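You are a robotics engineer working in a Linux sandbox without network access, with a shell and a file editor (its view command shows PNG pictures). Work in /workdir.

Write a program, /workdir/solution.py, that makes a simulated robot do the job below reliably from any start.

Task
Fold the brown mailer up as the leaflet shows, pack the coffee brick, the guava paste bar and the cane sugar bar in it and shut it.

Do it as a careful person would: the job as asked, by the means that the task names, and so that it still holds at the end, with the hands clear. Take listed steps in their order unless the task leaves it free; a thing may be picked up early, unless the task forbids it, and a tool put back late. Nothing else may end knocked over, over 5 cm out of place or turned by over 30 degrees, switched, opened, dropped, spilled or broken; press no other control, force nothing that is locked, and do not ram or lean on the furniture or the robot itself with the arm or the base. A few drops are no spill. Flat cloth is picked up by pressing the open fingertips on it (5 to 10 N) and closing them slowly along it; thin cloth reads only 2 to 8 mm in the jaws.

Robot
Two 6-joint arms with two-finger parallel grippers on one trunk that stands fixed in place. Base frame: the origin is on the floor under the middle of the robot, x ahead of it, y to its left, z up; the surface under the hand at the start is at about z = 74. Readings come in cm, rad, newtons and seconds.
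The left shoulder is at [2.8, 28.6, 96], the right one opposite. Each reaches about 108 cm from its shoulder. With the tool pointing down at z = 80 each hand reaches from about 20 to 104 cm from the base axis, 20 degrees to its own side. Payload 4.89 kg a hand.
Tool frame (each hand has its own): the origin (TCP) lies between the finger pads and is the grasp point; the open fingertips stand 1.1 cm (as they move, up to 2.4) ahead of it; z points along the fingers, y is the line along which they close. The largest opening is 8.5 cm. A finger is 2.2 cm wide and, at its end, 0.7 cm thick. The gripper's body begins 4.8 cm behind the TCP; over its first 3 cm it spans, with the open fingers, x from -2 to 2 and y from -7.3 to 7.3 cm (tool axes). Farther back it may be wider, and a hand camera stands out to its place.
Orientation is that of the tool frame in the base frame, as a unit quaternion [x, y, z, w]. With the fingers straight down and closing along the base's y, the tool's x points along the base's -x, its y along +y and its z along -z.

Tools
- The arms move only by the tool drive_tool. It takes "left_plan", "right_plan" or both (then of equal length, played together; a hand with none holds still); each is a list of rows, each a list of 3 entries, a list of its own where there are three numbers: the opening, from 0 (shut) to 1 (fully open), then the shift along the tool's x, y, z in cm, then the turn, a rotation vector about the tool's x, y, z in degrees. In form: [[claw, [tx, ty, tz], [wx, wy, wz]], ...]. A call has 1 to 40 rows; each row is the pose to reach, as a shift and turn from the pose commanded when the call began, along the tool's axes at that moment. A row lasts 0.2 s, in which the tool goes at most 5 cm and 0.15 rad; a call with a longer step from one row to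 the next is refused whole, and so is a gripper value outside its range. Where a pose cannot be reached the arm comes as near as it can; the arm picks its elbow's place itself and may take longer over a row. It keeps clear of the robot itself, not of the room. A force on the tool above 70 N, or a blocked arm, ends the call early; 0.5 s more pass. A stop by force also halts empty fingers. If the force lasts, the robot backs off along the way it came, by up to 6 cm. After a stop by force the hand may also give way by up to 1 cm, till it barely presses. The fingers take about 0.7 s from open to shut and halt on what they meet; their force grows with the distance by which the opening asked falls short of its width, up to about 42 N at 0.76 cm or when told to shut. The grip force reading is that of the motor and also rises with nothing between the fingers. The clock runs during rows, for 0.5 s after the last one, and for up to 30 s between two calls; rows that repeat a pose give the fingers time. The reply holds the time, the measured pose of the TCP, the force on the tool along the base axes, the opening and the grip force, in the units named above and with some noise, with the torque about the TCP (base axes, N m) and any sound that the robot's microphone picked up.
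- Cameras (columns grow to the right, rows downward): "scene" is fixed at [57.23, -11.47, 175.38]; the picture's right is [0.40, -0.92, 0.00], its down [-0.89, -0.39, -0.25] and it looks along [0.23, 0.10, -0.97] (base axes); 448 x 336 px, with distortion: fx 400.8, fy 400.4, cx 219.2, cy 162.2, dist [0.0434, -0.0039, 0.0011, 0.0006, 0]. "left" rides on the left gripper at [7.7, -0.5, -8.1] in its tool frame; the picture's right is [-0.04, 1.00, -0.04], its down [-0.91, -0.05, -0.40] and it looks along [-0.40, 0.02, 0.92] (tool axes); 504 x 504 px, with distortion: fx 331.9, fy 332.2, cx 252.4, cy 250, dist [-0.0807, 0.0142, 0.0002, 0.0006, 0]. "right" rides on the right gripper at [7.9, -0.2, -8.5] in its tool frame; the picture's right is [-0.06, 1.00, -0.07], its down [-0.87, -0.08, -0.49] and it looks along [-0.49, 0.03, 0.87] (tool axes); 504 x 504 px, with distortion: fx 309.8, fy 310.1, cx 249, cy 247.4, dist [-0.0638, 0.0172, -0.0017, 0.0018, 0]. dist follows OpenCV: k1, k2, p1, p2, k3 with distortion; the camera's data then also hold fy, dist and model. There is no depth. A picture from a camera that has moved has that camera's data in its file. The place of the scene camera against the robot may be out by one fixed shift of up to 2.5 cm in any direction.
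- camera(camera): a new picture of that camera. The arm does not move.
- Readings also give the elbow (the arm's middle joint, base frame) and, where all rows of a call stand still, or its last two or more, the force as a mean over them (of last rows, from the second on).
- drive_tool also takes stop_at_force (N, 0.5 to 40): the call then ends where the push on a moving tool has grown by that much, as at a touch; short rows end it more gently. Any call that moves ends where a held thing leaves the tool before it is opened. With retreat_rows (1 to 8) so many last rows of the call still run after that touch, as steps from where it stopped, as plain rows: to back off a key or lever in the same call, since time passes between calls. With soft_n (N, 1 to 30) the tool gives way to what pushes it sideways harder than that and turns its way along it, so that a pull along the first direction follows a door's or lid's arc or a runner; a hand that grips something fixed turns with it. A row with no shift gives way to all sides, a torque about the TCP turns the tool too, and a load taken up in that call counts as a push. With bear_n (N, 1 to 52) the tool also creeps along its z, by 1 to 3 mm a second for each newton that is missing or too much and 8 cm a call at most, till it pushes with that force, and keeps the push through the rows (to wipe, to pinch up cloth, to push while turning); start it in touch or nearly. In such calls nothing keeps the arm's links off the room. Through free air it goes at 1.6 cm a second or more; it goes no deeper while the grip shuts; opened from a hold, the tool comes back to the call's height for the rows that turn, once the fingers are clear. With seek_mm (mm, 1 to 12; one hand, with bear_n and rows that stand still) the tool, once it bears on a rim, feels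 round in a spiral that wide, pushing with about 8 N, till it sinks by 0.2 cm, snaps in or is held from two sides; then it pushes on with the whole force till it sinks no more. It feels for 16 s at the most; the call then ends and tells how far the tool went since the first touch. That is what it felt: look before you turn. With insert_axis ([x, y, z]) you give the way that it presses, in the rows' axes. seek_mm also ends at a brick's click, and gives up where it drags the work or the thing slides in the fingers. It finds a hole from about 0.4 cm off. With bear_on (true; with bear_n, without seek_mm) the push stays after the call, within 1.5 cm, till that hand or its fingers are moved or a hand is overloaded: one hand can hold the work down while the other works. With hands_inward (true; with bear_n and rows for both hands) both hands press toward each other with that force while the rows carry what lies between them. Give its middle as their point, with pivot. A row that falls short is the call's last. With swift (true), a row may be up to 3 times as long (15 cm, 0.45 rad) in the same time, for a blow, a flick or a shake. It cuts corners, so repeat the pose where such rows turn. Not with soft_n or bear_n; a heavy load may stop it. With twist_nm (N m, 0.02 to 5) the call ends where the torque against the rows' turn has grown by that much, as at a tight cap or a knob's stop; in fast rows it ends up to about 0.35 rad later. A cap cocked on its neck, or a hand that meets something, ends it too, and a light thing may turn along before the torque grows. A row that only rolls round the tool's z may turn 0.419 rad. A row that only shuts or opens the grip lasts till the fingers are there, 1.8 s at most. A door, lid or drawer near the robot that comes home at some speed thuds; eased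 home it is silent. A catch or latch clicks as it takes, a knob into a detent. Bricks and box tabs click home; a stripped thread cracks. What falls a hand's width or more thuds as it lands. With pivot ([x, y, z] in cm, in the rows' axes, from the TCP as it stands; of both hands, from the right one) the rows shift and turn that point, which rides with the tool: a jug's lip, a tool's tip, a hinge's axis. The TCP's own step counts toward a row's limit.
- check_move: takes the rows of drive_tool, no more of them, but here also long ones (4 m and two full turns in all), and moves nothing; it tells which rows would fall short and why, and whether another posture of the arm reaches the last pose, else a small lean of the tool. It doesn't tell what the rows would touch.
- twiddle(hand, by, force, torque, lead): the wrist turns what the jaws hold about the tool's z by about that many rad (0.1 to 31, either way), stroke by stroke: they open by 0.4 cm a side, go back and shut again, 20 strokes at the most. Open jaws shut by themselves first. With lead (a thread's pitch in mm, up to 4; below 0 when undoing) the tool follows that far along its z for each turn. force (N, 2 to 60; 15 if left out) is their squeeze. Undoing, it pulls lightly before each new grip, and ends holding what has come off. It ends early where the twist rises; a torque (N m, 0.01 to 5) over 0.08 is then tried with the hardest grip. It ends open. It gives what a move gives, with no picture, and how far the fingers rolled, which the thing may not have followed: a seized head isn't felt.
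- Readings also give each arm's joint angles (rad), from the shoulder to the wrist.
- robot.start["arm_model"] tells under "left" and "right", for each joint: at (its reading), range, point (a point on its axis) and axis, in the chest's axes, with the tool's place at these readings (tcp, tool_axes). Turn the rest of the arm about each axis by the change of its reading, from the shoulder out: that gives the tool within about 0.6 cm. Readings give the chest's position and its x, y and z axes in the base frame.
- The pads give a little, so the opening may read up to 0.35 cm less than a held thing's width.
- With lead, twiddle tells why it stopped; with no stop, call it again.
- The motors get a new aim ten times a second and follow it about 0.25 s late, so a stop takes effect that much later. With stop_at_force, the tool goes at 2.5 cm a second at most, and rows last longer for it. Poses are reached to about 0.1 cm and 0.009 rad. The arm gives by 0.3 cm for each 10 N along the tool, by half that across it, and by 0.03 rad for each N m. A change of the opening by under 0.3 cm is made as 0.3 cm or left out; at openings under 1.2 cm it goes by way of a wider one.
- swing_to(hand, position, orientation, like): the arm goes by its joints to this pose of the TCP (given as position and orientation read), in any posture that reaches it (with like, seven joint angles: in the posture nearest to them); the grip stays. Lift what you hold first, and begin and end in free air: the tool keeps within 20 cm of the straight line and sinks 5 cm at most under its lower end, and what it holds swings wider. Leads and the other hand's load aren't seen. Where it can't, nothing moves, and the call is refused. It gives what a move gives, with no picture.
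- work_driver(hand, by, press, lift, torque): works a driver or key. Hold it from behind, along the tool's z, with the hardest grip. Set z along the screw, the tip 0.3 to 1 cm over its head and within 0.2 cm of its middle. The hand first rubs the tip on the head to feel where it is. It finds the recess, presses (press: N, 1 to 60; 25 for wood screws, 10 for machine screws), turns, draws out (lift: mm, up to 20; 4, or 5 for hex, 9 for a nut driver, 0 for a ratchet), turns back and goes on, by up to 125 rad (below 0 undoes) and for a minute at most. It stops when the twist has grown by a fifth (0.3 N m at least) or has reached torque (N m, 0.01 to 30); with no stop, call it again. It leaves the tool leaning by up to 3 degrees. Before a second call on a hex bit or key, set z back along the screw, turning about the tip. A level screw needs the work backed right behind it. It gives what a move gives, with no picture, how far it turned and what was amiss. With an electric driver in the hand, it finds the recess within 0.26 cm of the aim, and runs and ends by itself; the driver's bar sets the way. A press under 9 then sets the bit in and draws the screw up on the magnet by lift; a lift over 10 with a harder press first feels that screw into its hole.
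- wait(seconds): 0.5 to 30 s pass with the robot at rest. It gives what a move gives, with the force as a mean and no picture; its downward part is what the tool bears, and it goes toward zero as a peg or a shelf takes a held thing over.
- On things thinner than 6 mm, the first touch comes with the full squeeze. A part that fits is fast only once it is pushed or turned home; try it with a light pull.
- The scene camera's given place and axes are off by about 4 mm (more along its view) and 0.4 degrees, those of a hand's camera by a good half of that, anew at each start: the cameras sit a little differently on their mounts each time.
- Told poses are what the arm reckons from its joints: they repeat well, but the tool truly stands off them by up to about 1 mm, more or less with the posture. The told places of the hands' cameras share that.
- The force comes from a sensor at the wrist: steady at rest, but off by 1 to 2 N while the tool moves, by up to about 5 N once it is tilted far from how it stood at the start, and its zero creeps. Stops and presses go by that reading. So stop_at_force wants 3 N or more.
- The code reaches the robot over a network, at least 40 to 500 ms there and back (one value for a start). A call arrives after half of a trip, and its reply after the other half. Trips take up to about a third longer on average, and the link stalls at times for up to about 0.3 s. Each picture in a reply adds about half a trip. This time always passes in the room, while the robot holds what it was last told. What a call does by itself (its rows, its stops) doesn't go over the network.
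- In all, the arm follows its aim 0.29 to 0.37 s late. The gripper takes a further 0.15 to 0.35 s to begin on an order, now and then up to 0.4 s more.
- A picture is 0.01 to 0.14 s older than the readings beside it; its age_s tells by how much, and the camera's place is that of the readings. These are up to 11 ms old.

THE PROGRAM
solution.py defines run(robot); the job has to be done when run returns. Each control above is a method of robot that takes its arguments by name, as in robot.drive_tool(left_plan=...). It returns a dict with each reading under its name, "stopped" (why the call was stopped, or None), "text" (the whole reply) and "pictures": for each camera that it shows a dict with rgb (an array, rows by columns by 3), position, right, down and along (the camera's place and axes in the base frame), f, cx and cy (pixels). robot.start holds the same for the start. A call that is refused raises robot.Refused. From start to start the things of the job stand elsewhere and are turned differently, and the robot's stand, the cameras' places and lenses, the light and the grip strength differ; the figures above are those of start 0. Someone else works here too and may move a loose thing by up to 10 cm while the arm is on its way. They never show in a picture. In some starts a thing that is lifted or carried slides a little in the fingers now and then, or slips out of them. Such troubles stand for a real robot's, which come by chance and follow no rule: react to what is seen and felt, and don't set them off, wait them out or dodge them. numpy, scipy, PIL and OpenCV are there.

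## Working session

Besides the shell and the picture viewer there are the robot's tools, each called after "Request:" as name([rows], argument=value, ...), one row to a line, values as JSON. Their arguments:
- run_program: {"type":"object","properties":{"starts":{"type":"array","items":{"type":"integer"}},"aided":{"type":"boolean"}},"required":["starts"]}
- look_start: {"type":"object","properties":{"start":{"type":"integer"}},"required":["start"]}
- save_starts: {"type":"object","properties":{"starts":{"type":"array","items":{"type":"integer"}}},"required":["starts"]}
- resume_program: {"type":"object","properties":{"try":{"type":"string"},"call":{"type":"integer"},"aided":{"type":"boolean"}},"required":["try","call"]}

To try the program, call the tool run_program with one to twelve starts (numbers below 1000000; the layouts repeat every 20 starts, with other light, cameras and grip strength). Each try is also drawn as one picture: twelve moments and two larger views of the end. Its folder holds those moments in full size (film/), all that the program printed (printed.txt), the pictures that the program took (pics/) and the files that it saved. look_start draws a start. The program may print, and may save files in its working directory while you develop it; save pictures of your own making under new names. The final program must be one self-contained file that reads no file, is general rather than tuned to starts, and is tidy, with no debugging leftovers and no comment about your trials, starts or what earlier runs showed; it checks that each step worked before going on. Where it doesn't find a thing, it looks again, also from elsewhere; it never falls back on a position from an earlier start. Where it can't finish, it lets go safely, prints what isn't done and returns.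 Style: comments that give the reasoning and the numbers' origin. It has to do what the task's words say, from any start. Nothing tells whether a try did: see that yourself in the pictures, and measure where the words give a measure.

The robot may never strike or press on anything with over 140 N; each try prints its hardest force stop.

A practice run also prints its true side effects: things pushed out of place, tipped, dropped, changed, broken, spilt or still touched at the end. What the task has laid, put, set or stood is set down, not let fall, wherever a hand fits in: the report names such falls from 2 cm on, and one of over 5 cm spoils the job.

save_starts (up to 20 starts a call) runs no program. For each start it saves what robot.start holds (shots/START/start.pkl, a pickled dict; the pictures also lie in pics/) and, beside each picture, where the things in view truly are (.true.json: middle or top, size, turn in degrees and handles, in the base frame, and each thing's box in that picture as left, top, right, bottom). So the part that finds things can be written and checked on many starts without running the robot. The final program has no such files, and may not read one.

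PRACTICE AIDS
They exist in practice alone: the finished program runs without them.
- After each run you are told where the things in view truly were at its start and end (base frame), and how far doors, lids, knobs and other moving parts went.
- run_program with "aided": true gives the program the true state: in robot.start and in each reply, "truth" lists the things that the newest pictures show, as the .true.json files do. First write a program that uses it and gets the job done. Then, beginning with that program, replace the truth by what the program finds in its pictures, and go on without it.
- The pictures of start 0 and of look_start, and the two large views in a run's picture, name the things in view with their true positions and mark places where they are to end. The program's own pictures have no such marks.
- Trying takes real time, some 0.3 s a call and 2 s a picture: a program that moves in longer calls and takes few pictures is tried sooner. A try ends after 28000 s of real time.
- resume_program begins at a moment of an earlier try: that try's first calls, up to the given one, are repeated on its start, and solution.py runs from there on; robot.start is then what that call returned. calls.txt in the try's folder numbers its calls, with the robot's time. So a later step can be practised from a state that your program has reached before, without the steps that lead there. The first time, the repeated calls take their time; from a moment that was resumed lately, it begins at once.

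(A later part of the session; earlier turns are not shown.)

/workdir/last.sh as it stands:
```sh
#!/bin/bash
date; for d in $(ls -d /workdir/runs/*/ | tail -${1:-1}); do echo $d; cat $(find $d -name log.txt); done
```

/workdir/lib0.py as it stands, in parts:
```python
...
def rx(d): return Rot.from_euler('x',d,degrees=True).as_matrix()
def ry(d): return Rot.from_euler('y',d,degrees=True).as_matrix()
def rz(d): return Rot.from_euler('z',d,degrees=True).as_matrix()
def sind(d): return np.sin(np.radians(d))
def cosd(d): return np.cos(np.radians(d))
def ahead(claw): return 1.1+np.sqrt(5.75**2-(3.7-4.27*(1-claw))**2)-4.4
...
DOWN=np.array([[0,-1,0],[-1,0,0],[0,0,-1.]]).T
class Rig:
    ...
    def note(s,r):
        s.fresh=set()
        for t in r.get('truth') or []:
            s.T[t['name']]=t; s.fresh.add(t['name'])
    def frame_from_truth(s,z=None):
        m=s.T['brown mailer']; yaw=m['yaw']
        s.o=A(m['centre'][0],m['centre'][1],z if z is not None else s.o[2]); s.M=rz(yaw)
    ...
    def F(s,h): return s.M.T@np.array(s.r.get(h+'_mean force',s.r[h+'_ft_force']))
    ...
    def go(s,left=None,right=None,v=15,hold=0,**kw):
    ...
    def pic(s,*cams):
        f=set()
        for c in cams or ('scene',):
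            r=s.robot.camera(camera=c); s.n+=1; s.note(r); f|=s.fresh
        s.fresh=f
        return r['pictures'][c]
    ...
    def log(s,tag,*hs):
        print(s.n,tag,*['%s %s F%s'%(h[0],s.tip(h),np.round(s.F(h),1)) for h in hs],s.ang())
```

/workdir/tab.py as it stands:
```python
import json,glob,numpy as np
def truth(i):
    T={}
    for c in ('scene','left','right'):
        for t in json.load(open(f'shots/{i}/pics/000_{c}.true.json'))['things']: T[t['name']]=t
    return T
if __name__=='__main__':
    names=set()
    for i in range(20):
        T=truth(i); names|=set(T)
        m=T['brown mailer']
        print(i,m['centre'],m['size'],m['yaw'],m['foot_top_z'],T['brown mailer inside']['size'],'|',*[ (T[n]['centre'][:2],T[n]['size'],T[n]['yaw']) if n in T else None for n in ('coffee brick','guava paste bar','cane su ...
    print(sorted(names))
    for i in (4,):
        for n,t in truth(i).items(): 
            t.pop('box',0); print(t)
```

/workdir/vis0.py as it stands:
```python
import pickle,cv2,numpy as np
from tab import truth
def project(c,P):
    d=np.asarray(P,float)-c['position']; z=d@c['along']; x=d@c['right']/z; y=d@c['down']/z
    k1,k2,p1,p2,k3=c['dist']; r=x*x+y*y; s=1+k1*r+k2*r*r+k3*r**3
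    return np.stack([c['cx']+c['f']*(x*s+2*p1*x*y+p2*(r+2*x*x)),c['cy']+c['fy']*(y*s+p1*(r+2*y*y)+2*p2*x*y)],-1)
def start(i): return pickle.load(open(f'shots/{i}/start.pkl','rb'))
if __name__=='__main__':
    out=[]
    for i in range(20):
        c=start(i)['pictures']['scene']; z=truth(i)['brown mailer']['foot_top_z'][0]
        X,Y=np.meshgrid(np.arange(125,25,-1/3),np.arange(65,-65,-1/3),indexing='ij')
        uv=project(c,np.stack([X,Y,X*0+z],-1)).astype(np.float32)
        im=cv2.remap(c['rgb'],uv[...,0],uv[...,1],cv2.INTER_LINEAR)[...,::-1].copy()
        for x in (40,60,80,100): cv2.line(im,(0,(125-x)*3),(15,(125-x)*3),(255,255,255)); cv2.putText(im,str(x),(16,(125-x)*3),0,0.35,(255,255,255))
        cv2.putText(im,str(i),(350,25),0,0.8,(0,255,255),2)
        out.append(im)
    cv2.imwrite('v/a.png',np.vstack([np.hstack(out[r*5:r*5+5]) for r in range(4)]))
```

```bash
cd /workdir && ./last.sh </dev/null; ls runs/005*
```

```text
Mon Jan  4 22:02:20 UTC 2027
/workdir/runs/005_start14/
OFF left 0.94 []
2 press l [-6.92  0.07  0.64] F[ 3.6 -3.2 23.8] M[0.  0.  0.1] y-95 t0
3 y-12.70 r [  3.98 -12.78   0.03] F[ 0.5 -1.   0.5] l [-6.92  0.07  0.65] F[ 3.6 -3.  24. ] M[0.  0.  0.1] y-95 t0
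4 y-12.60 r [  4.01 -12.73   0.07] F[-0.  -2.6  0.2] l [-6.93  0.09  0.65] F[ 3.4 -2.8 24. ] M[0.  0.  0.1] y-95 t0
5 y-12.50 r [  4.04 -12.65   0.07] F[ 1.5 -4.6  0.6] l [-6.95  0.12  0.65] F[ 2.9 -2.1 23.8] M[-0.01  0.1   0.1 ] y-95 t0
6 a5 r [  4.   -12.53   0.63] F[ 1.  -1.8  0. ] fw=0.9 M[-0.01  0.1   0.1 ] y-95 t0
7 a10 r [  3.99 -12.54   1.11] F[ 0.4  0.4 -0.1] fw=0.9 M[-0.01  0.1   0.1 ] y-95 t0
8 a20 r [  4.01 -12.24   2.15] F[0.8 0.  0.4] fw=0.9 M[-0.01  0.1   0.1 ] y-95 t0
9 a30 r [  3.98 -11.79   3.07] F[ 0.3 -0.2  0.3] fw=0.9 M[-0.01  0.1   0.1 ] y-95 t0
10 a45 r [  3.98 -10.86   4.24] F[ 0.2 -0.2 -0.1] fw=0.9 M[-0.01  0.1   0.1 ] y-95 t0
11 a60 r [ 4.01 -9.59  5.15] F[ 0.2 -0.1  0.9] fw=0.9 M[-0.01  0.1   0.1 ] y-95 t0
12 y-7.5 r [ 4.05 -7.56  4.53] F[ 0.5 -0.2  0.8] fw=0.9 M[-0.01  0.1   0.1 ] y-95 t0
13 y-10 r [  4.   -10.1    4.53] F[ 0.  -0.1  0.6] fw=0.9 M[-0.01  0.1   0.1 ] y-95 t0
14 y-6.4 r [ 4.05 -6.43  4.55] F[-0.3 -0.1  0.3] fw=0.9 M[-0.01  0.1   0.1 ] y-95 t0
15 y-10 r [  3.99 -10.08   4.55] F[-0.2  0.3  0.6] fw=0.9 M[-0.01  0.1   0.1 ] y-95 t0
16 y-5 r [ 3.98 -5.08  4.57] F[ 0.9 -0.7  0.7] fw=0.9 M[-0.01  0.1   0.1 ] y-95 t0
17 y-10 r [  4.02 -10.03   4.58] F[0.8 0.5 0.7] fw=0.9 M[-0.01  0.1   0.1 ] y-95 t0
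18 y-3.5 r [ 4.03 -3.55  4.54] F[ 0.5 -0.1  0.5] fw=0.9 M[-0.01  0.1   0.1 ] y-95 t0
19 y-10 r [  4.02 -10.05   4.57] F[0.7 0.2 0.7] fw=0.9 M[-0.01  0.1   0.1 ] y-95 t0
21 pic fw=0.9 M[-0.01  0.1   0.1 ] y-95 t0
21 wait fw=0.9 M[-0.01  0.1   0.1 ] y-95 t0
calls.txt
film
film.png
log.txt
pics
printed.txt
solution.py
```

```bash
cd /workdir && cat >> lib0.py <<'E'
    def wait(s,t=0.5):
        s.r=s.robot.wait(seconds=t); s.n+=1; s.note(s.r)
E
cat > e1.py <<'E'
def run(robot):
    g=Rig(robot); g.frame_from_truth(g.T['brown mailer']['foot_top_z'][0])
    RL=ry(-30)@rz(-90)@DOWN
    g.go(left=[((-15,0,20),RL,0.8),((-7,0,1),)],right=[((18,-8,20),DOWN,0),((18,-8,0.6),)],v=22)
    for z in (0.2,0.0,-0.2,-0.4):
        g.go(right=[((18,-8,z),)]); g.log('z%g'%z,'right')
    g.pic('right')
    g.go(right=[((18,-8,2),),((4,-13.5,2),),((4,-13.2,-0.8),)])
    g.go(left=[((-7,0,-0.6),)],v=2); g.log('press','left')
    for y in (-12.7,-12.5,-12.4,-12.3,-12.2,-12.1):
        g.go(right=[((4,y,-0.8),)]); g.log('y%.2f'%y,'right','left')
        if g.F('right')[1]<-7: break
    r=-y-1.1-5.15
    for a in (1,2,4,7,10,15,20,30,45,60):
        g.go(right=[((4,-5.15-1.1-r*cosd(a)-0.15*sind(a),-0.8+r*sind(a)-0.3*(a/60)**2),)],v=3); g.log('a%g'%a,'right')
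    for y in (-7.5,-10,-6.4,-10,-5,-10,-3.5,-10):
        g.go(right=[((4,y,3),)],v=6); g.wait(); g.log('y%g'%y,'right')
    g.pic('scene','right'); g.log('pic')
    g.wait(8); g.log('wait')
E
cat lib0.py e1.py > solution.py
```

```text
(no output)
```

Request:
run_program(starts=[14], aided=true)

```text
start 14: the program ran to its end; ended at 58 s after 41 calls; force stops 0; side effects: gift box is still touched; picture: runs/006_start14/film.png
truly, at the start (base frame, cm): brown mailer middle [68.0, 2.1, 73.2], turned -95.0 degrees; coffee brick middle [85.0, 18.3, 74.0], turned 41.0 degrees; brown mailer inside top [68.4, 2.0, 73.4], turned -95.0 degrees; guava paste bar middle [83.6, -21.0, 73.9], turned 179.0 degrees; cane sugar bar middle [73.4, -32.5, 74.0], turned 46.0 degrees; brown mailer left front ear middle [60.8, 14.0, 73.2], turned to -0.0 degrees (shut 90.0, open 0.0); brown mailer left inner wall middle [69.7, 21.7, 73.2], turned to -0.0 degrees (shut 90.0, open 0.0); brown mailer left wall top middle [69.4, 18.2, 73.2], turned to -0.0 degrees (shut 90.0, open 0.0); brown mailer left outer wall middle [69.1, 14.6, 73.2], turned to -0.0 degrees (shut 90.0, open 0.0); brown mailer front wall middle [59.6, 2.8, 73.2], turned to 0.0 degrees (shut 90.0, open 0.0); brown mailer left back ear middle [77.2, 12.5, 73.2], turned to 0.0 degrees (shut 90.0, open 0.0); brown mailer right inner wall middle [66.2, -17.5, 73.2], turned to -0.0 degrees (shut 90.0, open 0.0); brown mailer right front ear middle [58.7, -8.4, 73.2], turned to -0.0 degrees (shut 90.0, open 0.0); brown mailer right wall top middle [66.5, -14.1, 73.2], turned to -0.0 degrees (shut 90.0, open 0.0); brown mailer right outer wall middle [66.8, -10.5, 73.2], turned to -0.0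 degrees (shut 90.0, open 0.0); brown mailer back wall middle [76.3, 1.3, 73.2], turned to -0.0 degrees (shut 90.0, open 0.0)
truly, at the end (base frame, cm): brown mailer middle [69.1, 2.3, 73.2], turned -91.0 degrees; coffee brick middle [84.9, 18.5, 74.0], turned 38.0 degrees; brown mailer inside top [69.5, 2.3, 73.4], turned -91.0 degrees; guava paste bar middle [83.6, -21.0, 73.9], turned 179.0 degrees; cane sugar bar middle [73.4, -32.5, 74.0], turned 46.0 degrees; brown mailer left outer wall middle [69.3, 14.9, 73.2], turned to 0.0 degrees (shut 90.0, open 0.0); brown mailer front wall middle [60.8, 2.5, 73.9], turned to 11.8 degrees (shut 90.0, open 0.0); brown mailer left front ear middle [61.1, 13.7, 73.9], turned to 0.0 degrees (shut 90.0, open 0.0); brown mailer left wall top middle [69.3, 18.5, 73.2], turned to -0.0 degrees (shut 90.0, open 0.0); brown mailer left back ear middle [77.5, 13.4, 73.2], turned to 0.0 degrees (shut 90.0, open 0.0); brown mailer right front ear middle [60.7, -8.8, 73.9], turned to 0.0 degrees (shut 90.0, open 0.0); brown mailer back wall middle [77.5, 2.2, 73.2], turned to -0.0 degrees (shut 90.0, open 0.0); brown mailer left inner wall middle [69.4, 22.0, 73.2], turned to -0.0 degrees (shut 90.0, open 0.0); brown mailer right outer wall middle [68.9, -10.3, 73.2], turned to 0.0 degrees (shut 90.0, open 0.0); brown mailer left lid wing middle [85.9, 12.6, 73.2], turned to 0.0 degrees (shut 90.0, open 0.0); brown mailer right wall top middle [68.8, -13.9, 73.2], turned to -0.0 degrees (shut 90.0, open 0.0)
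truly, parts that move: brown mailer left front ear turns from 90 (shut) to 0 (open) degrees: -0 at the start, -0 to -0 on the way, 0 at the end; brown mailer left inner wall turns from 90 (shut) to 0 (open) degrees: -0 at the start, -0 to -0 on the way, -0 at the end; brown mailer left wall top turns from 90 (shut) to 0 (open) degrees: -0 at the start, -0 to -0 on the way, -0 at the end; brown mailer left outer wall turns from 90 (shut) to 0 (open) degrees: -0 at the start, -0 to -0 on the way, 0 at the end; brown mailer front wall turns from 90 (shut) to 0 (open) degrees: 0 at the start, 0 to 30.9 on the way, 11.8 at the end; brown mailer left back ear turns from 90 (shut) to 0 (open) degrees: 0 at the start, 0 to 0 on the way, 0 at the end; brown mailer right inner wall turns from 90 (shut) to 0 (open) degrees: -0 at the start, -0 to -0 on the way, -0 at the end; brown mailer right front ear turns from 90 (shut) to 0 (open) degrees: -0 at the start, -0 to -0 on the way, 0 at the end
```

```bash
cd /workdir && ./last.sh </dev/null; ls runs/006*/pics
```

```text
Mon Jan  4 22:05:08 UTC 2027
/workdir/runs/006_start14/
2 z0.2 r [18.01 -7.99  0.18] F[-0.   0.4  0.4] M[0.  0.  0.1] y-95 t0
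3 z0 r [17.99 -8.01 -0.  ] F[0.  0.7 0.8] M[0.  0.  0.1] y-95 t0
4 z-0.2 r [17.99 -8.   -0.04] F[ 0.6 -0.   5.4] M[0.  0.  0.1] y-95 t0
5 z-0.4 r [17.99 -8.   -0.04] F[ 1.3 -1.2  8.4] M[0.  0.  0.1] y-95 t0
OFF left 1.25 []
8 press l [-6.92  0.07  0.65] F[ 1.7 -4.  28.8] M[0.  0.  0.1] y-95 t0
9 y-12.70 r [  4.01 -12.78  -0.78] F[-0.2 -1.5  0.5] l [-6.92  0.08  0.66] F[ 1.5 -3.5 28.8] M[0.  0.  0.1] y-95 t0
10 y-12.50 r [  4.03 -12.75  -0.77] F[ 0.6 -5.   0.6] l [-6.93  0.09  0.66] F[ 1.5 -3.8 28.6] M[0.  0.  0.1] y-95 t0
11 y-12.40 r [  4.03 -12.68  -0.78] F[ 2.1 -6.8  1. ] l [-6.94  0.1   0.66] F[ 1.1 -2.9 28.8] M[0.  0.  0.1] y-95 t0
12 y-12.30 r [  4.05 -12.64  -0.78] F[ 2.1 -7.8  1.3] l [-6.95  0.11  0.66] F[ 1.  -2.1 28.5] M[-0.01  0.1   0.1 ] y-95 t0
13 a1 r [  4.07 -12.63  -0.73] F[ 1.7 -7.4  0.1] M[-0.01  0.1   0.1 ] y-95 t0
14 a2 r [  4.07 -12.61  -0.68] F[ 1.6 -7.2 -0.1] fw=0.8 M[-0.01  0.1   0.1 ] y-95 t0
15 a4 r [  4.1  -12.58  -0.43] F[ 2.2 -6.3 -0.9] fw=2.9 M[-0.01  0.1   0.1 ] y-94 t0
16 a7 r [  4.04 -12.52  -0.09] F[ 2.4 -6.1 -1. ] fw=5.5 M[-0.01  0.1   0.1 ] y-94 t0
17 a10 r [  4.02 -12.48   0.19] F[ 2.  -6.6 -1.2] fw=8 M[-0.01  0.1   0.1 ] y-94 t0
18 a15 r [  4.04 -12.44   0.62] F[ 2.1 -5.1 -1.9] fw=11.7 M[-0.01  0.1   0.1 ] y-94 t0
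19 a20 r [  4.04 -12.28   1.13] F[ 0.7 -6.4 -1.7] fw=13.3 M[-0.02  0.2   0.1 ] y-94 t0
20 a30 r [  4.07 -11.91   2.02] F[ 2.7 -7.7 -2. ] fw=19.3 M[-0.03  0.4   0.1 ] y-93 t0
21 a45 r [  4.08 -11.01   3.26] F[ 3.4 -8.8  0.1] fw=30.9 M[-0.16  0.69  0.1 ] y-92 t0
22 a60 r [ 3.99 -9.42  4.19] F[-0.2 -0.  -0.2] fw=11.8 M[-0.3   1.08  0.1 ] y-91 t0
24 y-7.5 r [ 4.01 -7.56  3.07] F[ 0.5 -0.4  1.2] fw=11.8 M[-0.3   1.08  0.1 ] y-91 t0
26 y-10 r [  3.99 -10.02   3.02] F[0.2 0.3 0.1] fw=11.8 M[-0.3   1.08  0.1 ] y-91 t0
28 y-6.4 r [ 4.02 -6.43  3.03] F[ 0.4 -0.9  0.4] fw=11.8 M[-0.3   1.08  0.1 ] y-91 t0
30 y-10 r [  3.98 -10.04   3.04] F[0.2 0.3 0.9] fw=11.8 M[-0.3   1.08  0.1 ] y-91 t0
32 y-5 r [ 3.96 -5.08  3.03] F[ 0.5 -0.5  0.8] fw=11.8 M[-0.3   1.08  0.1 ] y-91 t0
34 y-10 r [  3.94 -10.04   3.03] F[-0.1 -0.1  0.5] fw=11.8 M[-0.3   1.08  0.1 ] y-91 t0
36 y-3.5 r [ 3.97 -3.52  3.05] F[-0.5 -0.4  0.1] fw=11.8 M[-0.3   1.08  0.1 ] y-91 t0
38 y-10 r [  4.03 -10.05   3.07] F[0.7 0.8 0.6] fw=11.8 M[-0.3   1.08  0.1 ] y-91 t0
40 pic fw=11.8 M[-0.3   1.08  0.1 ] y-91 t0
41 wait fw=11.8 M[-0.3   1.08  0.1 ] y-91 t0
000_left.json
000_left.png
000_right.json
000_right.png
000_scene.json
000_scene.png
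007_right.json
007_right.png
047_scene.json
047_scene.png
048_right.json
048_right.png
```

```bash
cd /workdir
cat >> lib0.py <<'E'
    def reframe(s):
        m=s.T['brown mailer']; s.o[:2]=m['centre'][:2]
        P={'left outer wall':(-9.33,0),'right outer wall':(9.33,0),'front wall':(0,-5.15),'back wall':(0,5.15)}
        yaw=m['yaw']; num=den=0
        for n,p in P.items():
            n='brown mailer '+n
            if n in s.fresh:
                q=(rz(-yaw)@(np.array(s.T[n]['pivot'])-m['centre']))[:2]; num+=p[0]*q[1]-p[1]*q[0]; den+=p[0]**2+p[1]**2
        s.M=rz(yaw+(np.clip(np.degrees(num/den),-.5,.5) if den else 0))
E
cat > e1.py <<'E'
def run(robot):
    g=Rig(robot); g.frame_from_truth(g.T['brown mailer']['foot_top_z'][0]); g.reframe()
    g.go(left=[((0,2,20),DOWN,1),((0,2,1),)],right=[((30,0,25),rz(90)@DOWN,0.7)],v=22)
    g.go(left=[((0,2,0.0),)],v=3); g.log('press','left')
    g.go(left=[((0,4.5,0.0),rz(-8)@DOWN)],v=3); g.log('drag','left')
    g.go(left=[((0,4.5,2),)]); g.reframe()
    RL=rx(-25)@DOWN
    g.go(left=[((0,2,2),RL)],right=[((25,0,2),)],v=22)
    g.go(left=[((0,2,-1.0),)],right=[((25,0,0),)],v=3); g.log('press','left','right')
    g.pic('right','scene')
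    for x in (24.1,23.9,23.7,23.5,23.3):
        g.go(right=[((x,0,0),)]); g.log('x%.2f'%x,'right')
        if g.F('right')[0]>7: break
    r=x-1.1-9.33
    for aa in ((2,4,6,8),(11,14,17,20),(23,26,29,32)):
        g.go(right=[((9.33+1.1+r*cosd(a),0,r*sind(a)),) for a in aa],v=4); g.log('a%g'%aa[-1],'right')
    g.go(right=[((27,0,7),)]); g.log('rel','right')
    g.go(right=[((20,-14,10),DOWN),((0,-14,4),),((0,-13.3,0.5),)],v=22)
    g.go(right=[((0,-13.0,0),)]); g.log('table','right')
    g.pic('right','left')
    for y in (-12.5,-12.3,-12.1,-11.9,-11.7):
        g.go(right=[((0,y,0),)]); g.log('y%.2f'%y,'right')
        if g.F('right')[1]<-14: break
    r=-y-1.1-5.15
    for aa in ((4,8,12,16,20),(25,30,35,40,45)):
        g.go(right=[((0,-5.15-1.1-r*cosd(a),r*sind(a)),) for a in aa],v=4); g.log('a%g'%aa[-1],'right')
    g.go(right=[((0,-14,5),)]); g.log('rel','right')
    g.go(right=[((0,-14,2),rx(40)@DOWN,0.5),((0,-11,1.2),),((0,-9,3),)]); g.log('under','right')
    for y in (-6.2,-10,-5,-10,-4,-10):
        g.go(right=[((0,y,4.5),)],v=6); g.log('y%g'%y,'right')
    g.wait(5); g.log('wait')
E
cat lib0.py e1.py > solution.py
```

```text
(no output)
```

Request:
run_program(starts=[17,2], aided=true)

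```text
start 17: the program ran to its end; ended at 57 s after 34 calls; force stops 0; side effects: gift box is still touched; picture: runs/007_start17/film.png
truly, at the start (base frame, cm): brown mailer middle [58.0, -13.9, 74.6], turned -82.0 degrees; coffee brick middle [76.7, -34.4, 75.5], turned -75.0 degrees; brown mailer inside top [58.4, -13.8, 74.7], turned -82.0 degrees; guava paste bar middle [59.0, 16.0, 75.3], turned 51.0 degrees; cane sugar bar middle [74.2, -43.4, 75.3], turned 9.0 degrees; brown mailer right inner wall middle [60.9, -33.3, 74.6], turned to -0.0 degrees (shut 90.0, open 0.0); brown mailer right wall top middle [60.4, -29.9, 74.6], turned to -0.0 degrees (shut 90.0, open 0.0); brown mailer left inner wall middle [55.1, 5.6, 74.6], turned to -0.0 degrees (shut 90.0, open 0.0); brown mailer left wall top middle [55.7, 2.2, 74.6], turned to -0.0 degrees (shut 90.0, open 0.0); brown mailer right outer wall middle [59.9, -26.3, 74.6], turned to -0.0 degrees (shut 90.0, open 0.0); brown mailer right front ear middle [51.5, -26.2, 74.6], turned to -0.0 degrees (shut 90.0, open 0.0); brown mailer left outer wall middle [56.2, -1.4, 74.6], turned to -0.0 degrees (shut 90.0, open 0.0); brown mailer left back ear middle [64.5, -1.5, 74.6], turned to 0.0 degrees (shut 90.0, open 0.0); brown mailer left front ear middle [48.2, -3.9, 74.6], turned to -0.0 degrees (shut 90.0, open 0.0); brown mailer right back ear middle [67.8, -23.8, 74.6], turned to 0.0 degrees (shut 90.0, open 0.0); brown mailer left lid wing middle [72.9, -1.0, 74.6], turned to 0.0 degrees (shut 90.0, open 0.0)
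truly, at the end (base frame, cm): brown mailer middle [60.5, -13.5, 74.6], turned -86.0 degrees; coffee brick middle [76.7, -34.4, 75.5], turned -75.0 degrees; brown mailer inside top [60.9, -13.5, 74.7], turned -86.0 degrees; guava paste bar middle [59.0, 16.0, 75.3], turned 51.0 degrees; cane sugar bar middle [74.2, -43.4, 75.3], turned 9.0 degrees; brown mailer back wall middle [68.9, -13.0, 74.6], turned to 0.0 degrees (shut 90.0, open 0.0); brown mailer front wall middle [52.2, -14.0, 75.2], turned to 11.0 degrees (shut 90.0, open 0.0); brown mailer left back ear middle [68.1, -1.7, 74.6], turned to 0.2 degrees (shut 90.0, open 0.0); brown mailer right back ear middle [69.5, -24.2, 74.6], turned to 0.0 degrees (shut 90.0, open 0.0); brown mailer left outer wall middle [59.7, -0.9, 74.6], turned to 0.3 degrees (shut 90.0, open 0.0); brown mailer right outer wall middle [61.3, -26.1, 74.6], turned to 0.7 degrees (shut 90.0, open 0.0); brown mailer left front ear middle [51.6, -2.8, 75.2], turned to 0.0 degrees (shut 90.0, open 0.0); brown mailer right front ear middle [53.1, -25.2, 75.2], turned to 0.0 degrees (shut 90.0, open 0.0); brown mailer lid middle [77.1, -12.4, 74.6], turned to -0.0 degrees (shut 90.0, open 0.0); brown mailer left wall top middle [59.5, 2.7, 74.6], turned to -0.0 degrees (shut 90.0, open 0.0); brown mailer right wall top middle [61.6, -29.6, 74.6], turned to -0.7 degrees (shut 90.0, open 0.0)
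truly, parts that move: brown mailer right inner wall turns from 90 (shut) to 0 (open) degrees: -0 at the start, -0.9 to 10.5 on the way, -0.9 at the end; brown mailer right wall top turns from 90 (shut) to 0 (open) degrees: -0 at the start, -1.1 to 11 on the way, -0.7 at the end; brown mailer left inner wall turns from 90 (shut) to 0 (open) degrees: -0 at the start, -0 to -0 on the way, -0 at the end; brown mailer left wall top turns from 90 (shut) to 0 (open) degrees: -0 at the start, -0 to -0 on the way, -0 at the end; brown mailer right outer wall turns from 90 (shut) to 0 (open) degrees: -0 at the start, -0 to 10 on the way, 0.7 at the end; brown mailer right front ear turns from 90 (shut) to 0 (open) degrees: -0 at the start, -0 to -0 on the way, 0 at the end; brown mailer left outer wall turns from 90 (shut) to 0 (open) degrees: -0 at the start, -0 to 0.3 on the way, 0.3 at the end; brown mailer left back ear turns from 90 (shut) to 0 (open) degrees: 0 at the start, 0 to 0.2 on the way, 0.2 at the end

start 2: the program ran to its end; ended at 55 s after 33 calls; force stops 0; side effects: gift box is still touched; picture: runs/007_start2/film.png
truly, at the start (base frame, cm): brown mailer middle [59.9, -13.2, 74.8], turned -90.0 degrees; coffee brick middle [52.8, 13.2, 75.6], turned 76.0 degrees; brown mailer inside top [60.3, -13.2, 75.0], turned -90.0 degrees; guava paste bar middle [73.6, -46.8, 75.5], turned -141.0 degrees; cane sugar bar middle [51.6, -48.8, 75.6], turned -114.0 degrees; brown mailer left outer wall middle [59.9, -0.6, 74.8], turned to -0.0 degrees (shut 90.0, open 0.0); brown mailer left front ear middle [51.7, -1.9, 74.8], turned to -0.0 degrees (shut 90.0, open 0.0); brown mailer left wall top middle [60.0, 3.0, 74.8], turned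 to -0.0 degrees (shut 90.0, open 0.0); brown mailer left inner wall middle [60.0, 6.5, 74.8], turned to -0.0 degrees (shut 90.0, open 0.0); brown mailer left back ear middle [68.2, -2.0, 74.8], turned to 0.0 degrees (shut 90.0, open 0.0); brown mailer front wall middle [51.5, -13.2, 74.8], turned to 0.0 degrees (shut 90.0, open 0.0); brown mailer back wall middle [68.3, -13.3, 74.8], turned to -0.0 degrees (shut 90.0, open 0.0); brown mailer right inner wall middle [59.7, -32.9, 74.8], turned to -0.0 degrees (shut 90.0, open 0.0); brown mailer left lid wing middle [76.5, -2.8, 74.8], turned to 0.0 degrees (shut 90.0, open 0.0); brown mailer right front ear middle [51.5, -24.4, 74.8], turned to -0.0 degrees (shut 90.0, open 0.0); brown mailer right wall top middle [59.7, -29.4, 74.8], turned to -0.0 degrees (shut 90.0, open 0.0)
truly, at the end (base frame, cm): brown mailer middle [62.3, -13.2, 74.8], turned -94.0 degrees; coffee brick middle [52.8, 13.2, 75.6], turned 76.0 degrees; brown mailer inside top [62.7, -13.3, 75.0], turned -94.0 degrees; guava paste bar middle [73.6, -46.8, 75.5], turned -141.0 degrees; cane sugar bar middle [51.6, -48.8, 75.6], turned -114.0 degrees; brown mailer back wall middle [70.7, -13.9, 74.8], turned to 0.0 degrees (shut 90.0, open 0.0); brown mailer front wall middle [54.1, -12.6, 75.5], turned to 11.6 degrees (shut 90.0, open 0.0); brown mailer right back ear middle [69.7, -25.1, 74.8], turned to 0.0 degrees (shut 90.0, open 0.0); brown mailer left back ear middle [71.4, -2.6, 74.8], turned to 0.0 degrees (shut 90.0, open 0.0); brown mailer right outer wall middle [61.4, -25.8, 74.9], turned to 0.7 degrees (shut 90.0, open 0.0); brown mailer left outer wall middle [63.3, -0.7, 74.8], turned to 0.2 degrees (shut 90.0, open 0.0); brown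 mailer left front ear middle [55.0, -1.4, 75.4], turned to 0.0 degrees (shut 90.0, open 0.0); brown mailer right front ear middle [53.3, -23.9, 75.4], turned to 0.0 degrees (shut 90.0, open 0.0); brown mailer lid middle [78.9, -14.5, 74.8], turned to -0.0 degrees (shut 90.0, open 0.0); brown mailer right wall top middle [61.1, -29.4, 74.9], turned to -0.7 degrees (shut 90.0, open 0.0); brown mailer left wall top middle [63.5, 2.9, 74.8], turned to 0.0 degrees (shut 90.0, open 0.0)
truly, parts that move: brown mailer left outer wall turns from 90 (shut) to 0 (open) degrees: -0 at the start, -0 to 0.2 on the way, 0.2 at the end; brown mailer left front ear turns from 90 (shut) to 0 (open) degrees: -0 at the start, -0 to -0 on the way, 0 at the end; brown mailer left wall top turns from 90 (shut) to 0 (open) degrees: -0 at the start, -0 to -0 on the way, 0 at the end; brown mailer left inner wall turns from 90 (shut) to 0 (open) degrees: -0 at the start, -0 to -0 on the way, -0 at the end; brown mailer left back ear turns from 90 (shut) to 0 (open) degrees: 0 at the start, 0 to 0 on the way, 0 at the end; brown mailer front wall turns from 90 (shut) to 0 (open) degrees: 0 at the start, 0 to 40.2 on the way, 11.6 at the end; brown mailer back wall turns from 90 (shut) to 0 (open) degrees: -0 at the start, -0 to -0 on the way, 0 at the end; brown mailer right inner wall turns from 90 (shut) to 0 (open) degrees: -0 at the start, -1.2 to 11.2 on the way, -1.2 at the end
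```

```bash
cd /workdir && ./last.sh 2 </dev/null
```

```text
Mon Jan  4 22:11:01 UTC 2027
/workdir/runs/007_start17/
2 press l [0.07 2.02 0.31] F[-1.4 -0.8  5.6] M[0.  0.  0.2] y-82 t0
3 drag l [0.08 4.37 0.28] F[-0.4 -3.8  5.9] M[-0.22  1.95  0.2 ] y-86 t0
OFF left 1.67 []
6 press l [0.06 1.98 0.67] F[ -7.9 -11.6  39.2] r [24.96 -0.05  0.03] F[0.3 0.4 0.4] M[0.11 0.09 0.2 ] y-86 t0
9 x24.10 r [24.2  -0.06 -0.02] F[4.  0.5 0.5] M[0.11 0.09 0.2 ] y-86 t0
10 x23.90 r [24.18 -0.03  0.  ] F[ 8.  -1.4  0.9] M[0.11 0.09 0.2 ] y-86 t0
11 a8 r [23.91 -0.02  1.95] F[5.9 0.  0.5] riw=7.2 row=1.1 rwt=7.4 M[0.11 0.09 0.2 ] y-86 t0
12 a20 r [23.14 -0.02  4.66] F[3.4 0.5 0.1] riw=10.5 row=10 rwt=11 M[0.11 0.09 0.2 ] y-86 t0
13 a32 r [21.88 -0.04  7.18] F[0.5 0.1 0.1] riw=-0.9 row=1 rwt=-1.1 M[0.11 0.09 0.2 ] y-86 t0
14 rel r [27.02 -0.01  7.01] F[0.4 0.1 0.3] riw=-0.9 row=1 rwt=-1.1 M[0.11 0.09 0.2 ] y-86 t0
16 table r [ -0.04 -13.07  -0.02] F[ 0.3 -0.   0.2] row=1 rwt=-1.1 M[0.11 0.09 0.2 ] y-86 t0
19 y-12.50 r [ -0.   -12.66  -0.03] F[ 0.2 -3.7  0.3] row=1 rwt=-1.1 M[0.11 0.09 0.2 ] y-86 t0
20 y-12.30 r [ -0.   -12.65  -0.02] F[ 1.2 -6.2  0.6] row=1 rwt=-1.1 M[0.11 0.09 0.2 ] y-86 t0
21 y-12.10 r [  0.01 -12.53  -0.01] F[-0.1 -9.1  1.3] row=0.9 rwt=-0.9 M[0.11 0.19 0.2 ] y-86 t0
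22 y-11.90 r [ -0.02 -12.4   -0.03] F[  0.8 -12.6   2.1] row=0.8 rwt=-0.8 M[0.12 0.29 0.2 ] y-86 t0
23 y-11.70 r [ -0.03 -12.29  -0.02] F[  1.7 -15.3   2.8] row=0.7 rwt=-0.8 M[0.13 0.49 0.2 ] y-86 t0
24 a20 r [  0.02 -12.02   1.67] F[ -0.5 -15.1  -0.4] fw=15 row=0.7 rwt=-0.8 M[0.13 0.49 0.2 ] y-86 t0
25 a45 r [ -0.04 -10.75   4.02] F[  0.1 -18.8   9.8] fw=38.5 row=0.7 rwt=-0.7 M[0.14 0.59 0.2 ] y-86 t0
26 rel r [  0.01 -14.02   4.96] F[ 0.   0.7 -0.1] fw=14.1 row=0.7 rwt=-0.7 M[0.14 0.59 0.2 ] y-86 t0
27 under r [-0.02 -9.03  2.99] F[ 0.6  1.3 -0.5] fw=11 row=0.7 rwt=-0.7 M[0.14 0.59 0.2 ] y-86 t0
28 y-6.2 r [-0.02 -6.21  4.54] F[ 0.9  1.  -0.7] fw=11 row=0.7 rwt=-0.7 M[0.14 0.59 0.2 ] y-86 t0
29 y-10 r [  0.03 -10.     4.45] F[ 0.5  1.3 -0.6] fw=11 row=0.7 rwt=-0.7 M[0.14 0.59 0.2 ] y-86 t0
30 y-5 r [-0.02 -5.    4.53] F[ 0.4  1.3 -0.6] fw=11 row=0.7 rwt=-0.7 M[0.14 0.59 0.2 ] y-86 t0
31 y-10 r [-0.01 -9.99  4.51] F[0.6 1.6 0.1] fw=11 row=0.7 rwt=-0.7 M[0.14 0.59 0.2 ] y-86 t0
32 y-4 r [-0.03 -4.04  4.49] F[ 0.4  1.4 -0.6] fw=11 row=0.7 rwt=-0.7 M[0.14 0.59 0.2 ] y-86 t0
33 y-10 r [ -0.03 -10.02   4.45] F[ 0.7  1.6 -0.7] fw=11 row=0.7 rwt=-0.7 M[0.14 0.59 0.2 ] y-86 t0
34 wait fw=11 row=0.7 rwt=-0.7 M[0.14 0.59 0.2 ] y-86 t0
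/workdir/runs/007_start2/
2 press l [-0.07  2.01  0.18] F[-0.9 -1.6  3.8] M[0.  0.  0.1] y-90 t0
3 drag l [-0.01  4.51  0.18] F[-0.5 -2.9  5.8] M[-0.11  1.9   0.1 ] y-94 t0
OFF left 1.58 []
6 press l [0.01 1.97 0.58] F[ -6.1 -11.7  34.5] r [24.97 -0.05 -0.01] F[0.5 0.1 0.8] M[0.  0.  0.1] y-94 t0
9 x24.10 r [24.19 -0.02 -0.06] F[3.6 1.2 0.3] M[0.  0.  0.1] y-94 t0
10 x23.90 r [24.16 -0.02 -0.04] F[10.1  1.1 -0.5] M[0.  0.  0.1] y-94 t0
11 a8 r [23.9  -0.03  1.9 ] F[7.1 1.1 0.5] riw=7.8 row=0.7 rwt=7.9 M[0.  0.  0.1] y-94 t0
12 a20 r [23.11 -0.01  4.6 ] F[4.1 0.1 0.4] riw=11.2 row=9.2 rwt=11.9 M[0.  0.  0.1] y-94 t0
13 a32 r [21.77 -0.03  7.1 ] F[0.1 0.1 0.2] riw=-1.2 row=1.2 rwt=-1.2 M[0.  0.  0.1] y-94 t0
14 rel r [26.92 -0.01  6.95] F[ 0.3 -0.1  0.2] riw=-1.2 row=1.2 rwt=-1.2 M[0.  0.  0.1] y-94 t0
16 table r [ -0.08 -13.05  -0.04] F[0.7 0.5 0.5] row=1.2 rwt=-1.1 M[0.1  0.01 0.1 ] y-94 t0
19 y-12.50 r [ -0.09 -12.67   0.02] F[ 1.7 -5.7  2. ] row=1.1 rwt=-1.1 M[0.09 0.11 0.1 ] y-94 t0
20 y-12.30 r [ -0.04 -12.58   0.01] F[-0.4 -9.3  2.1] row=1 rwt=-1 M[0.08 0.21 0.1 ] y-94 t0
21 y-12.10 r [ -0.07 -12.48   0.01] F[  0.4 -12.6   3.4] row=0.9 rwt=-0.9 M[0.08 0.31 0.1 ] y-94 t0
22 y-11.90 r [ -0.07 -12.32   0.01] F[ -0.5 -14.6   4.1] row=0.8 rwt=-0.8 M[0.07 0.41 0.1 ] y-94 t0
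23 a20 r [ -0.04 -12.08   1.74] F[  1.6 -14.4  -0.8] fw=15.6 row=0.8 rwt=-0.8 M[0.07 0.41 0.1 ] y-94 t0
24 a45 r [ -0.06 -10.76   4.18] F[  1.3 -18.    9.1] fw=40.2 row=0.8 rwt=-0.8 M[0.06 0.51 0.1 ] y-94 t0
25 rel r [ -0.04 -14.02   4.98] F[0.1 0.4 0.3] fw=15 row=0.8 rwt=-0.8 M[0.06 0.51 0.1 ] y-94 t0
26 under r [-0.04 -9.01  2.99] F[1.7 1.1 1.8] fw=11.6 row=0.8 rwt=-0.7 M[0.05 0.61 0.1 ] y-94 t0
27 y-6.2 r [-0.08 -6.26  4.55] F[1.4 1.5 2.7] fw=11.6 row=0.8 rwt=-0.7 M[0.05 0.61 0.1 ] y-94 t0
28 y-10 r [ -0.07 -10.05   4.48] F[1.3 2.2 2.7] fw=11.6 row=0.8 rwt=-0.7 M[0.05 0.61 0.1 ] y-94 t0
29 y-5 r [-0.06 -5.09  4.52] F[1.1 1.5 2.4] fw=11.6 row=0.8 rwt=-0.7 M[0.05 0.61 0.1 ] y-94 t0
30 y-10 r [ -0.05 -10.08   4.48] F[1.5 1.4 2.8] fw=11.6 row=0.8 rwt=-0.7 M[0.06 0.51 0.1 ] y-94 t0
31 y-4 r [-0.11 -4.05  4.5 ] F[1.2 1.3 2. ] fw=11.6 row=0.8 rwt=-0.7 M[0.06 0.51 0.1 ] y-94 t0
32 y-10 r [ -0.07 -10.06   4.54] F[1.2 1.6 2.7] fw=11.6 row=0.8 rwt=-0.7 M[0.06 0.51 0.1 ] y-94 t0
33 wait fw=11.6 row=0.7 rwt=-0.7 M[0.06 0.51 0.1 ] y-94 t0
```

```bash
cd /workdir
cat >> vis0.py <<'E'
import json
def load(p):
    c=json.load(open(p.replace('.png','.json')))
    c={k:(np.array(v) if isinstance(v,list) else v) for k,v in c.items()}
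    c['rgb']=cv2.imread(p)[...,::-1].copy(); return c
E
python3 - <<'E'
from vis0 import *
c=load('runs/003_start0/pics/004_left.png')
yaw=np.radians(93.0); o=np.array([72.17,4.37,74.33]); S=34
X,Y=np.meshgrid(np.arange(-25,25,1/S),np.arange(29,-13,-1/S))
P=o+np.stack([X*np.cos(yaw)-Y*np.sin(yaw),X*np.sin(yaw)+Y*np.cos(yaw),X*0],-1)
uv=project(c,P).astype(np.float32)
im=cv2.remap(c['rgb'],uv[...,0],uv[...,1],cv2.INTER_CUBIC)[...,::-1].copy()
for x in range(-24,25):
  for y in range(-12,29):
    cv2.circle(im,((x+25)*S,(29-y)*S),2 if x%5==0 and y%5==0 else 1,(255,0,0) if x%5==0 and y%5==0 else (0,0,0),-1)
for x in range(-20,25,5): cv2.putText(im,str(x),((x+25)*S,20),0,0.5,(255,255,255))
for y in range(-10,29,5): cv2.putText(im,str(y),(0,(29-y)*S),0,0.5,(255,255,255))
cv2.imwrite('v/a.png',im)
E
```

```text
(no output)
```

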